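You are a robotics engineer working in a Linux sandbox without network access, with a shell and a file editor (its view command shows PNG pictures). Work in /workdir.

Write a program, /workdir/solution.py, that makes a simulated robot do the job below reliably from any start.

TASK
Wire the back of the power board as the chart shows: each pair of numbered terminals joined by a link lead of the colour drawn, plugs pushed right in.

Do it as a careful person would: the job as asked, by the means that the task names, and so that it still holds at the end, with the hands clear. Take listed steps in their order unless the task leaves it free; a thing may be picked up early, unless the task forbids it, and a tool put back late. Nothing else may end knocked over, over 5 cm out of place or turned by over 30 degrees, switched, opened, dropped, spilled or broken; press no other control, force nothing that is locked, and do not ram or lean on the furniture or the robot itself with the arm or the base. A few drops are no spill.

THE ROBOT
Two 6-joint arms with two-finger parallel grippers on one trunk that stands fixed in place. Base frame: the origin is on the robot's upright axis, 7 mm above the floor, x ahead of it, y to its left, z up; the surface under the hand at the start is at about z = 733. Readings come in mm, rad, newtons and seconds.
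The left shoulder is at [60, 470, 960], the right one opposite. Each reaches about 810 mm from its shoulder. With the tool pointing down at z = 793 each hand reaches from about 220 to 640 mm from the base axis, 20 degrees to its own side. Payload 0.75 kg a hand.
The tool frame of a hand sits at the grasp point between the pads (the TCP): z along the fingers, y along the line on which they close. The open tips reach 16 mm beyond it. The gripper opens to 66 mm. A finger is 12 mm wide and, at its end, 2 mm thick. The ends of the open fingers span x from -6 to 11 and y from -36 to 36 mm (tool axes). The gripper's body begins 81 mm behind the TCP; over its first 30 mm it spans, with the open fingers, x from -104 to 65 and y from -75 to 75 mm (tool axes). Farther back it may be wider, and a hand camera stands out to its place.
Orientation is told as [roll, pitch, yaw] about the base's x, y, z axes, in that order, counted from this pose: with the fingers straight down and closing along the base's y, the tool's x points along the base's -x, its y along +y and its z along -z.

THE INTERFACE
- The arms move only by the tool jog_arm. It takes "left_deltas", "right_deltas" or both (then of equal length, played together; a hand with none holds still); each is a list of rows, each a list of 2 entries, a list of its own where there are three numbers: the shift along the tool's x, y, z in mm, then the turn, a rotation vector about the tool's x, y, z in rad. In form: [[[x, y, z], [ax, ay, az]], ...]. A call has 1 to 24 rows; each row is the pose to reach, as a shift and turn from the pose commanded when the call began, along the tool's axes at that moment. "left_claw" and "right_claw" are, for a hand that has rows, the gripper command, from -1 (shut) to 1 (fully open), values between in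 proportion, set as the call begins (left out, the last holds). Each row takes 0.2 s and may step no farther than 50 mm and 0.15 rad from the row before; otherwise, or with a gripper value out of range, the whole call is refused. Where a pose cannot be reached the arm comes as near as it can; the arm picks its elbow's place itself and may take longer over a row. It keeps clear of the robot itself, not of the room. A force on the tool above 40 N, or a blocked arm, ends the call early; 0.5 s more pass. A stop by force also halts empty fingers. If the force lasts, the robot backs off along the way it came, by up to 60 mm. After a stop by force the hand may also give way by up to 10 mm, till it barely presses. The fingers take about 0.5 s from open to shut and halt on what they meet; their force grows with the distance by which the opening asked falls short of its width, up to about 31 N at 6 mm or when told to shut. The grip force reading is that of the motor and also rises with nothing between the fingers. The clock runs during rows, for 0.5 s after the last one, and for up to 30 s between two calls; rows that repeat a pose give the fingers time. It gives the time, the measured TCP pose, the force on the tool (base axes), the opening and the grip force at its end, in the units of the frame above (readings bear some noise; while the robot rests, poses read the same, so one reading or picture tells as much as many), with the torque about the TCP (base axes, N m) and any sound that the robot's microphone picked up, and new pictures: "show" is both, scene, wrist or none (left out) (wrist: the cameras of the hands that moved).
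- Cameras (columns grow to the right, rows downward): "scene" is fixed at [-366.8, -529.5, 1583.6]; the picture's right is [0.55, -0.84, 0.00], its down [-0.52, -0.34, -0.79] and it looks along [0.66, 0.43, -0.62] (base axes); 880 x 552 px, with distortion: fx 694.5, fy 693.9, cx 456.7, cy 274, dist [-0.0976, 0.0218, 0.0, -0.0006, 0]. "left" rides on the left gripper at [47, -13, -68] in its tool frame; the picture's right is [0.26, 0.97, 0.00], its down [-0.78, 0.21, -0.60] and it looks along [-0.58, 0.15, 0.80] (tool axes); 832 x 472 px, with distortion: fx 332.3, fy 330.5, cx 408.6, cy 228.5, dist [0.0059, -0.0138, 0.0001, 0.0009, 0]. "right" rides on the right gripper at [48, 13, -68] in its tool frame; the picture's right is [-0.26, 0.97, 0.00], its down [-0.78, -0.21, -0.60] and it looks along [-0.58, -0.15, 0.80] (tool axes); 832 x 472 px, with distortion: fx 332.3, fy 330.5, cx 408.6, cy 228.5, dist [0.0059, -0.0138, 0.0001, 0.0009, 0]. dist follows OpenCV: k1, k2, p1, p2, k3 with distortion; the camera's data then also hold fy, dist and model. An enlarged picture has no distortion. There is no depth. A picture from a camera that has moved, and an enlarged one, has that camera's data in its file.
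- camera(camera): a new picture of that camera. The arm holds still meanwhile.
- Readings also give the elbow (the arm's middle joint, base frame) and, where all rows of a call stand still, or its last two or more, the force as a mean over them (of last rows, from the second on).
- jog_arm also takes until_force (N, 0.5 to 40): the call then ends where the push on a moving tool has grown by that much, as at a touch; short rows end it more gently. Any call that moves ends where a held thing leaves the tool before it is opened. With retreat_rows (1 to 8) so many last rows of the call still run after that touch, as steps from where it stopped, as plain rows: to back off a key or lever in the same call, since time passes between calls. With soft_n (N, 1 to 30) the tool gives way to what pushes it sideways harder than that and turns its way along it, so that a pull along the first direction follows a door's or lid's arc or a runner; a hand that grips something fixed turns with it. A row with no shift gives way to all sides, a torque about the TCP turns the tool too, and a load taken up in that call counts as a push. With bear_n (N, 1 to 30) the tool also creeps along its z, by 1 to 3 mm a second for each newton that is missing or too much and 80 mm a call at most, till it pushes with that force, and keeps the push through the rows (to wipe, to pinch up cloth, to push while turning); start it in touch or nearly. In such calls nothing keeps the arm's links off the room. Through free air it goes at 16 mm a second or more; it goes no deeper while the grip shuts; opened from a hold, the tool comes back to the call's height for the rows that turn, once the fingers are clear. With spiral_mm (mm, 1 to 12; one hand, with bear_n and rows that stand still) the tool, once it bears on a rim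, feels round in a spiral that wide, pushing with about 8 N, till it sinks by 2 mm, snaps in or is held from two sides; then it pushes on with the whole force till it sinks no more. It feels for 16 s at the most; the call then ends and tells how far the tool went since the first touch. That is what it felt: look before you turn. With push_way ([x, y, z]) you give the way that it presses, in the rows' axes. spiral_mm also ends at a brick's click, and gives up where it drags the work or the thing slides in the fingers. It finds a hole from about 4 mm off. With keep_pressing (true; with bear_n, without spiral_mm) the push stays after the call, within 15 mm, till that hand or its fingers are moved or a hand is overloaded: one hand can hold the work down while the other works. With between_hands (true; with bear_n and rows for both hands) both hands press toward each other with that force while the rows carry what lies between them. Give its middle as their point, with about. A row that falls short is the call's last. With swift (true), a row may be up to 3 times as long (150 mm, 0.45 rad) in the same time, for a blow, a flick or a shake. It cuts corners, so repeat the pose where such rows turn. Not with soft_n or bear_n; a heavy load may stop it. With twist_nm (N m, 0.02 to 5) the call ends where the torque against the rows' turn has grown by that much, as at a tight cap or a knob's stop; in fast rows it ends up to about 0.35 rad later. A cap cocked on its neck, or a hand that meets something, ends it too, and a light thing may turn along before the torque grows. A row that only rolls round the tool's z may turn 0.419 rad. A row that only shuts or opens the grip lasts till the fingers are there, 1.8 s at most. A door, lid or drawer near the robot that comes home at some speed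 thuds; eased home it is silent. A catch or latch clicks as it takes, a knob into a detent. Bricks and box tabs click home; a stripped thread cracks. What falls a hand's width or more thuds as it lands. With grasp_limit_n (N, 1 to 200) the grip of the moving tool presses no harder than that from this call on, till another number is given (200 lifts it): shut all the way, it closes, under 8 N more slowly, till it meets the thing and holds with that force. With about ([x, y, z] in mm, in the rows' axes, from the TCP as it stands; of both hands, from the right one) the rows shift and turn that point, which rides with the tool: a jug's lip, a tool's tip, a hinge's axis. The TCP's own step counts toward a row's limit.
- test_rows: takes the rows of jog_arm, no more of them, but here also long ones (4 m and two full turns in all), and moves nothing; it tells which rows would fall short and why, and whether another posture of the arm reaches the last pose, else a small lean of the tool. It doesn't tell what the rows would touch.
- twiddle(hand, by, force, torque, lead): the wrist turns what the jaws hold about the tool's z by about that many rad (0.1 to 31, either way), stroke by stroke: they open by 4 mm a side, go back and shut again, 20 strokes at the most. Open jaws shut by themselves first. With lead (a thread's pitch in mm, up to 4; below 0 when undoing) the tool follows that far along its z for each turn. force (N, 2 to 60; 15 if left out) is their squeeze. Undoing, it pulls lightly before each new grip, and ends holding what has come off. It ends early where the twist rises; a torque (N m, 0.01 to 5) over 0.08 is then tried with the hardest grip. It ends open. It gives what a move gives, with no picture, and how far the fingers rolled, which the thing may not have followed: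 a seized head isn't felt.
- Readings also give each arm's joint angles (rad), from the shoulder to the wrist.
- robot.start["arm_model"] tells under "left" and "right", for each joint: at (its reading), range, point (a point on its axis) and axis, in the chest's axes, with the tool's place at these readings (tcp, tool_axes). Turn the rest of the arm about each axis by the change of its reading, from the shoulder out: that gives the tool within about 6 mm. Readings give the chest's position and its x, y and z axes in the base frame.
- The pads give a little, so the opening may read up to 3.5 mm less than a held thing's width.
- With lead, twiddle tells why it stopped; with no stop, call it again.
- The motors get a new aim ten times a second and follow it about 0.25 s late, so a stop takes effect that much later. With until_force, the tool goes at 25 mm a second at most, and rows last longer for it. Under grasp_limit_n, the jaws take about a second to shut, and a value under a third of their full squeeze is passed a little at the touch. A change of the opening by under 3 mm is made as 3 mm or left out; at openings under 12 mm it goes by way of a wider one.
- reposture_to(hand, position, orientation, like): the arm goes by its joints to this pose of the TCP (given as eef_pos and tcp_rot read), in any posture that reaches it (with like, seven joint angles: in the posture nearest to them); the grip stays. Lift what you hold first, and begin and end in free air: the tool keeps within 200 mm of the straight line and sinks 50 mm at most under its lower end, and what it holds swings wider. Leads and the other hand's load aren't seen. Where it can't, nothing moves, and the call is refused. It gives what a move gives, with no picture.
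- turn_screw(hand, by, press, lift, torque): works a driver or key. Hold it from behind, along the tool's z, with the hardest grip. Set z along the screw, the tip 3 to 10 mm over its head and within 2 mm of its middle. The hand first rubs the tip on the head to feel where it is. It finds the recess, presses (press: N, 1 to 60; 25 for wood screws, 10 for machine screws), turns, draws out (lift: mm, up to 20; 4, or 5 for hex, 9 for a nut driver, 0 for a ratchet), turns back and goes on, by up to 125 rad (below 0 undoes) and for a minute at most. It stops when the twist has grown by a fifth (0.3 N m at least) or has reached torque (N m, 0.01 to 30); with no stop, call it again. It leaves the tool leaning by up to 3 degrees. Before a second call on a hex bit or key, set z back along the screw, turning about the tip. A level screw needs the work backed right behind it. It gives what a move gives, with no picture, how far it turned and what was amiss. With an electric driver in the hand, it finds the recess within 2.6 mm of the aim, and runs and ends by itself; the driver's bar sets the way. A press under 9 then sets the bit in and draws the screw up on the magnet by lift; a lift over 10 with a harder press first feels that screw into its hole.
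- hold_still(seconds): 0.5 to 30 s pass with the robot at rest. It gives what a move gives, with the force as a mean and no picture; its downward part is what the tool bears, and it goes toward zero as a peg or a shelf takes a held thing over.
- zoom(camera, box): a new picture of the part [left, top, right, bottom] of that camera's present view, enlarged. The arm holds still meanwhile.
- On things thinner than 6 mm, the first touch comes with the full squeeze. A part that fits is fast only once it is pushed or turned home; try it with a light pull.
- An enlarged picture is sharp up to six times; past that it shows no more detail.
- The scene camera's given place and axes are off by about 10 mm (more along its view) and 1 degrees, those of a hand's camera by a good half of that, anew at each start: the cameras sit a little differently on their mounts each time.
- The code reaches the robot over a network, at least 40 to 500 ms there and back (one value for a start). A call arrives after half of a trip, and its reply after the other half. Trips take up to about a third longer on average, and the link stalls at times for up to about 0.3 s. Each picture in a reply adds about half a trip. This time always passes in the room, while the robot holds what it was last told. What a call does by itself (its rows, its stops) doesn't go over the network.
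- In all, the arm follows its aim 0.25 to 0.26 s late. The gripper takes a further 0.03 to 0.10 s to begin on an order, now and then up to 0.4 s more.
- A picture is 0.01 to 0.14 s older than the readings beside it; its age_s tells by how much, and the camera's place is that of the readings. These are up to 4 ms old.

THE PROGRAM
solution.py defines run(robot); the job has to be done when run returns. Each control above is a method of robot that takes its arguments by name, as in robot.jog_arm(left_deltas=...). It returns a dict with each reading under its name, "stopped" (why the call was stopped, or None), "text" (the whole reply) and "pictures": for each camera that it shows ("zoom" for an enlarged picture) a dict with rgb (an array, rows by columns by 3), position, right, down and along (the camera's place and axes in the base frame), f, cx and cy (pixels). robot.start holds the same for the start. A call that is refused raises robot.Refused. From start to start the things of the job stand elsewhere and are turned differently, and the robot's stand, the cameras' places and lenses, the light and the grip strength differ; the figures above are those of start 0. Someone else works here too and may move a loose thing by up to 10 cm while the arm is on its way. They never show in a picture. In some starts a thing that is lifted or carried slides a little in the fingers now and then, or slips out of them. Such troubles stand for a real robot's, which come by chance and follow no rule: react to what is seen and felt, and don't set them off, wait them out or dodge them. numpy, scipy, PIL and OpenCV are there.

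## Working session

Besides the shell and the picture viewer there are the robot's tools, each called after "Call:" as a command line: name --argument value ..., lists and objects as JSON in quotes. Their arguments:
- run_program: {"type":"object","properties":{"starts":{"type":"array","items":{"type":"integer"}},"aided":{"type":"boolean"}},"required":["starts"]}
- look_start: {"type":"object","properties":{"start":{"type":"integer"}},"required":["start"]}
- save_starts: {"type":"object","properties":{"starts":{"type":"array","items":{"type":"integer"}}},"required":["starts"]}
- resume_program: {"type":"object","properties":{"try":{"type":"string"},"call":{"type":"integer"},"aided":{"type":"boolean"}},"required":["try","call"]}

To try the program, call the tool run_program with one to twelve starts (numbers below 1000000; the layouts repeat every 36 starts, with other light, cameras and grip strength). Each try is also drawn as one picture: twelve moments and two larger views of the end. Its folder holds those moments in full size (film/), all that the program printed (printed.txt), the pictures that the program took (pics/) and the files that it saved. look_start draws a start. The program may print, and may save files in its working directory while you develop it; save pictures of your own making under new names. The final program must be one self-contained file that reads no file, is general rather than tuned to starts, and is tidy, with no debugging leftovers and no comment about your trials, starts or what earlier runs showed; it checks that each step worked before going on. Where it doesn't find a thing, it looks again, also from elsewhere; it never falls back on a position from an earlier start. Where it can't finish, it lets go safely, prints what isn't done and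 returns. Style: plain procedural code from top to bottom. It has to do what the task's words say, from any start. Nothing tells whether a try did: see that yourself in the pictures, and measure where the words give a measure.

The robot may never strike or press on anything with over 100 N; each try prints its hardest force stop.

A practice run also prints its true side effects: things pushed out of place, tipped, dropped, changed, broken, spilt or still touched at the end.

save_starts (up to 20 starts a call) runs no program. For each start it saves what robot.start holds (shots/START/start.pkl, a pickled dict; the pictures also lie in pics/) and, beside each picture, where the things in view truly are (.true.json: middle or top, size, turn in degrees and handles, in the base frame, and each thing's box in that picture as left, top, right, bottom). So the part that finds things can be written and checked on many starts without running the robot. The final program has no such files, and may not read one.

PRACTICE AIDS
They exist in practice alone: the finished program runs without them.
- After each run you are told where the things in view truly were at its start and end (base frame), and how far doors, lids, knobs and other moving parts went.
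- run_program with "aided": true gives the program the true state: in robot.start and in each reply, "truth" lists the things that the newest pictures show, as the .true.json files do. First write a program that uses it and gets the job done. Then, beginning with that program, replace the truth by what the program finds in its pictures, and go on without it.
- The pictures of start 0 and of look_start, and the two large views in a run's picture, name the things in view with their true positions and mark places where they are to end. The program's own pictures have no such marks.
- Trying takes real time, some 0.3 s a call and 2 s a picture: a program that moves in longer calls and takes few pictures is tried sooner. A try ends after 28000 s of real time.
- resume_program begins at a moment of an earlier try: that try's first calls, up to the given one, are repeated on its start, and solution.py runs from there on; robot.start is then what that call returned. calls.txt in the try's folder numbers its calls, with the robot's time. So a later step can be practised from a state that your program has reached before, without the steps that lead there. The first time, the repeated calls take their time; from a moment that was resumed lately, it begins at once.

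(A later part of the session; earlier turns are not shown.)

```bash
cd /workdir && cat src/j_job.py
```

```text
# ---------------------------------------------------------------- the job

def search_spots():
    """Places to look at, beside the board first."""
    places = ((-110, 280), (0, 510), (-120, 80), (0, 80), (30, 290), (-110, 540), (130, 450), (30, 650))
    return [from_board([x, side * y, MAT]) for x, y in places for side in (1, -1)]


def take_stock():
    """Note where the leads' plugs lie beside the board, by colour and side."""
    for hand in reversed(HANDS):
        for spot in search_spots()[HANDS.index(hand):4:2]:
            view = survey(hand, spot)
            for colour in COLOURS:
                if (colour, hand) not in W.stock:
                    plugs = [plug for plug in loose_plugs(view, colour, 2, lambda place: 0.45) if plug.score > 0.3]
                    if plugs:
                        W.stock[colour, hand] = np.array([middle(plug) for plug in plugs])


def choose_lead(colour, *numbers):
    """The lead for a link, with the order of its two sockets and the hand for each."""
    long = colour in LONG_COLOURS
    far = {hand: max(distance(hand, socket_at(n)) for n in numbers) for hand in HANDS}
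    from_stop = {hand: min(np.linalg.norm(SOCKETS[n - 1] - STOPS[hand][:2]) for n in numbers) for hand in HANDS}
    hand = min((h for h in HANDS if long or from_stop[h] < 190),
               key=lambda h: max(far[h], 640) + 40 * ((colour, h) not in W.stock) + 0.1 * from_stop[h])
    ends = [(n, nearest_hand(socket_at(n)) if long and distance(hand, socket_at(n)) > 660 else hand)
            for n in sorted(numbers, key=lambda n: np.linalg.norm(SOCKETS[n - 1] - STOPS[hand][:2]))]
    if long and (colour, ends[0][1]) not in W.stock:
        ends.reverse()
    side = ends[0][1] if (colour, ends[0][1]) in W.stock else OTHER[ends[0][1]]
    place = np.mean(W.stock.pop((colour, side), [lane_spot(hand, 0)]), 0)
    return SimpleNamespace(colour=colour, long=long, ends=ends, place=place)


def search(lead):
    """The handiest loose plug of a lead: near where it was last, else wherever it may have got to.

    Gives the plug, the hand for it, and whether it has to be towed out of where it lies.
    """
    others = [place for (colour, _), places in W.stock.items() if colour == lead.colour for place in places]
    tether = 430 if lead.long else 260

    def beyond(place):
        return np.linalg.norm(place - socket_at(lead.anchor)) - tether if lead.anchor else 0

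    def doubt(place):
        away = np.linalg.norm(place - lead.place)
        foreign = beyond(place) > 0 or any(np.linalg.norm(place - other) < min(away, 150) for other in others)
        return foreign + min(away / 1000, 0.2)

    spots = sorted((spot for spot in search_spots() if beyond(spot) < 70), key=lambda s: np.linalg.norm(s - lead.place))
    choices = []
    for count, spot in enumerate([lead.place] + spots):
        view = survey(lead.hand if distance(lead.hand, spot) < 620 else nearest_hand(spot), spot)
        for plug in loose_plugs(view, lead.colour, 1 if lead.anchor and len(lead.tried) < 2 else 2, doubt):
            failures = sum(np.linalg.norm((plug.base - place)[:2]) < 8 for place in lead.tried)
            for hand in HANDS:
                if distance(hand, plug.base) < 760:
                    cost, unsure = plan_grasp(hand, plug).cost, plug.score < SURE
                    stuck = not unsure and distance(hand, plug.base) < 640 and (cost > 15 or failures in (2, 4))
                    cost = ((min(cost, 15) if stuck else cost) + 3 * failures + 4 * (hand != lead.hand)
                            + 3 * max(0.5 - plug.score, 0) + 12 * unsure)
                    choices.append((unsure or failures > 4, cost, plug, hand, stuck))
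        choices.sort(key=lambda choice: choice[:2])
        if choices and choices[0][1] < (12 if lead.anchor else 8.5) + 3 * count:
            break
    if not choices:
        raise Trouble("no loose %s plug was found" % lead.colour)
    return choices[0][2:]


def stage(hand, lead, number):
    """Lay the held plug in front of the board for the hand that is to fit it."""
    side = SIDE[lead.hand]
    spot = lane_spot(lead.hand, SOCKETS[(lead.anchor or number) - 1, 1] if hand == lead.hand else -300 * side)
    while hand != lead.hand and side * spot[1] < 0:
        spot = lane_spot(lead.hand, to_board(spot)[1] + 10 * side)
    if not lead.anchor and not lead.long:
        trail_down(hand, spot + 110 * SIDE[hand] * heading(W.board[3] + np.pi / 2), spot)
    lead.place, W.stagings = spot, W.stagings + (hand == lead.hand)
    put_down(hand, spot)


def fit_plug(lead, number):
    """One try at getting a plug of a lead into a socket."""
    plug, hand, stuck = search(lead)
    lead.place = middle(plug) if plug.score > SURE else lead.place
    lead.tried.append(plug.base)
    if stuck:
        lead.place = lane_spot(hand, SOCKETS[(lead.anchor or number) - 1, 1])
        tow(hand, plug, lead.place)
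        return
    if not pick(hand, plug) or hand != lead.hand:
        stage(hand, lead, number)
        return
    trailing = not lead.anchor and not lead.long
    if trailing:
        lead.place = lane_spot(hand, (STOPS[hand][1] + SOCKETS[number - 1, 1]) / 2 - 50 * SIDE[hand])
        trail_down(hand, lead.place, from_board(STOPS[hand]))
    held = point_out(hand, lead.colour, number)
    seat(hand, number, *insert(hand, held, number, 18 if trailing else 50))


def let_go(y):
    """After a mishap, put down what is still held near a y on the board and get clear; tells where, if anywhere."""
    spot, hand = None, max(HANDS, key=lambda hand: np.linalg.norm(pose(hand)[0] - parking(hand)))
    try:
        relax(hand)
        if 1.2 < opening(hand) < 12 and not W.engaged and rise(hand, level(60)):
            spot = lane_spot(hand, y)
            put_down(hand, spot)
    except Trouble as trouble:
        print("While putting a plug down:", trouble)
    try:
        withdraw(hand)
    except Trouble as trouble:
        print("While getting clear:", trouble)
    return spot


def check_place(hand):
    """Make sure that the board still lies between its corner stops, while enough rings are bare to tell."""
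    for y in (0, 60 * SIDE[hand]):
        view = survey(hand, from_board([-70, y, 0]))
        rings = [ring_near(view, number) for number in range(1, len(SOCKETS) + 1)]
        if len(W.fitted) > 8 or sum(1 + 2 * shows_hole(view, ring) for ring in rings if ring is not None) > 2:
            return
    raise Trouble("the board has left its place")


def wire(lead):
    """Fit those of a lead's plugs that are not right in yet."""
    for number, lead.hand in lead.ends:
        lead.anchor, lead.tried = next((n for n, _ in lead.ends if n != number and n in W.fitted), None), []
        revisits = W.stagings = 0
        for _ in range(10):
            if number in W.home | W.proud or (number in W.pressed and revisits > 1):
                break
            try:
                if number in W.fitted:
                    revisits += number in W.pressed
                    revisit(lead.hand, number)
                else:
                    fit_plug(lead, number)
            except Trouble as trouble:
                print("Socket %d: %s" % (number, trouble))
                spot = let_go(SOCKETS[(lead.anchor or number) - 1, 1])
                lead.place, W.mishaps = lead.place if spot is None else spot, W.mishaps + 1
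                if W.mishaps > 24:
                    raise Trouble("too much went wrong")
                check_place(lead.hand)
        if number not in W.fitted:
            return


def check_board():
    """Look over the board for sockets that have lost their plugs."""
    for hand in HANDS:
        survey(hand, from_board([-45, 70 * SIDE[hand], 0]))
        view = look_at(hand, from_board([0, 70 * SIDE[hand], 0]), 100)
        for number in W.fitted:
            if is_bare(view, number):
                print("Socket %d is empty again" % number)
                W.home.discard(number)


def run(robot):
    begin(robot)
    links, leads = [], []
    try:
        calibrate()
        links = read_chart()
        take_stock()
        for link in links:
            leads.append(choose_lead(*link))
            wire(leads[-1])
        check_board()
        W.proud.clear()
        for lead in leads:
            wire(lead)
        for hand in HANDS:
            take_turn(hand)
    except Trouble as trouble:
        print("Stopped:", trouble)
    for title, done in (("Plugged in:", True), ("Not done:", False)):
        names = ["%d to %d (%s)" % (a, b, colour) for colour, a, b in links if ({a, b} <= W.home) == done]
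        if names or not (links or done):
            print(title, ", ".join(names) or "all links")
```

```bash
cd /workdir && for s in 73 94 95 96 97 98 99 100 101 102 103 104; do echo "== $s"; cat runs/059_start$s/printed.txt; done; ls runs/059_start73; head -30 solution.py
```

```text
== 73
Socket 9: a plug's tail could not be taken
Socket 9: a plug was not where it had been seen
Socket 9: a plug's tail could not be taken
Stopped: the board has left its place
Plugged in: 1 to 4 (red)
Not done: 8 to 9 (yellow), 7 to 11 (yellow), 5 to 6 (red), 10 to 12 (black), 3 to 13 (green), 2 to 14 (black)
== 94
Socket 2: the left hand lost its plug
Plugged in: 1 to 4 (red), 8 to 9 (yellow), 7 to 11 (yellow), 5 to 6 (red), 10 to 12 (black), 3 to 13 (green), 2 to 14 (black)
== 95
Socket 7: a plug sits awkwardly in the fingers
Plugged in: 1 to 4 (red), 8 to 9 (yellow), 7 to 11 (yellow), 5 to 6 (red), 10 to 12 (black), 3 to 13 (green), 2 to 14 (black)
== 96
Plugged in: 1 to 4 (red), 8 to 9 (yellow), 7 to 11 (yellow), 5 to 6 (red), 10 to 12 (black), 3 to 13 (green), 2 to 14 (black)
== 97
Plugged in: 1 to 4 (red), 8 to 9 (yellow), 7 to 11 (yellow), 5 to 6 (red), 10 to 12 (black), 3 to 13 (green), 2 to 14 (black)
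== 98
Socket 9: the fingers slid off a plug's tail
Plugged in: 1 to 4 (red), 8 to 9 (yellow), 7 to 11 (yellow), 5 to 6 (red), 10 to 12 (black), 3 to 13 (green), 2 to 14 (black)
== 99
Plugged in: 1 to 4 (red), 8 to 9 (yellow), 7 to 11 (yellow), 5 to 6 (red), 10 to 12 (black), 3 to 13 (green), 2 to 14 (black)
== 100
Plugged in: 1 to 4 (red), 8 to 9 (yellow), 7 to 11 (yellow), 5 to 6 (red), 10 to 12 (black), 3 to 13 (green), 2 to 14 (black)
== 101
Socket 2: a plug sits askew in the fingers
Plugged in: 1 to 4 (red), 8 to 9 (yellow), 7 to 11 (yellow), 5 to 6 (red), 10 to 12 (black), 3 to 13 (green), 2 to 14 (black)
== 102
Plugged in: 1 to 4 (red), 8 to 9 (yellow), 7 to 11 (yellow), 5 to 6 (red), 10 to 12 (black), 3 to 13 (green), 2 to 14 (black)
== 103
Socket 2: the right hand lost its plug
Socket 14: stopped in row 14 (right hand): the held thing left the tool; the commanded pose is now the measured one
Socket 14: a plug sits askew in the fingers
Socket 14: a plug sits askew in the fingers
Socket 14: a plug sits askew in the fingers
Plugged in: 1 to 4 (red), 8 to 9 (yellow), 7 to 11 (yellow), 5 to 6 (red), 10 to 12 (black), 3 to 13 (green), 2 to 14 (black)
== 104
Socket 5: the fingers slid off a plug's tail
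Plugged in: 1 to 4 (red), 8 to 9 (yellow), 7 to 11 (yellow), 5 to 6 (red), 10 to 12 (black), 3 to 13 (green), 2 to 14 (black)
calls.txt
film
film.png
pics
printed.txt
solution.py
"""Wire the power board with link leads as its chart shows.

The board's sockets serve as a calibration target for both arms and hand cameras.  The links are
read from the chart's legend.  Each plug is picked up from above, swivelled in the fingers until it
points out of them, and pushed into its socket.  Lengths are in mm and angles in rad.
"""
import itertools
from types import SimpleNamespace

import cv2
import numpy as np
from scipy import ndimage
from scipy.optimize import least_squares, linear_sum_assignment
from scipy.spatial.transform import Rotation

HANDS = ("left", "right")
SIDE = {"left": 1, "right": -1}
OTHER = {"left": "right", "right": "left"}
UP = np.array([0.0, 0.0, 1.0])

COLOURS = ("red", "yellow", "black", "green")
LONG_COLOURS = ("black", "green")  # these leads reach from end to end of the board
SWATCHES = np.array([divmod(k, 2) for k in range(7)], float)  # column and row of the entries in the chart's legend

# Terminals 1 to 14 on the board: x away from the robot, y to its left, at nominal size.
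SOCKETS = np.array([(28, 131), (0, 131), (-28, 131), (16, 78), (-16, 78), (-28, 22), (0, 22), (28, 22),
                    (16, -34), (-16, -34), (22, -92), (-22, -92), (22, -130), (-22, -130)], float)

TABLE, MAT = -52.0, -40.0  # levels under the terminals
TABLE_EDGE = -230.0
```

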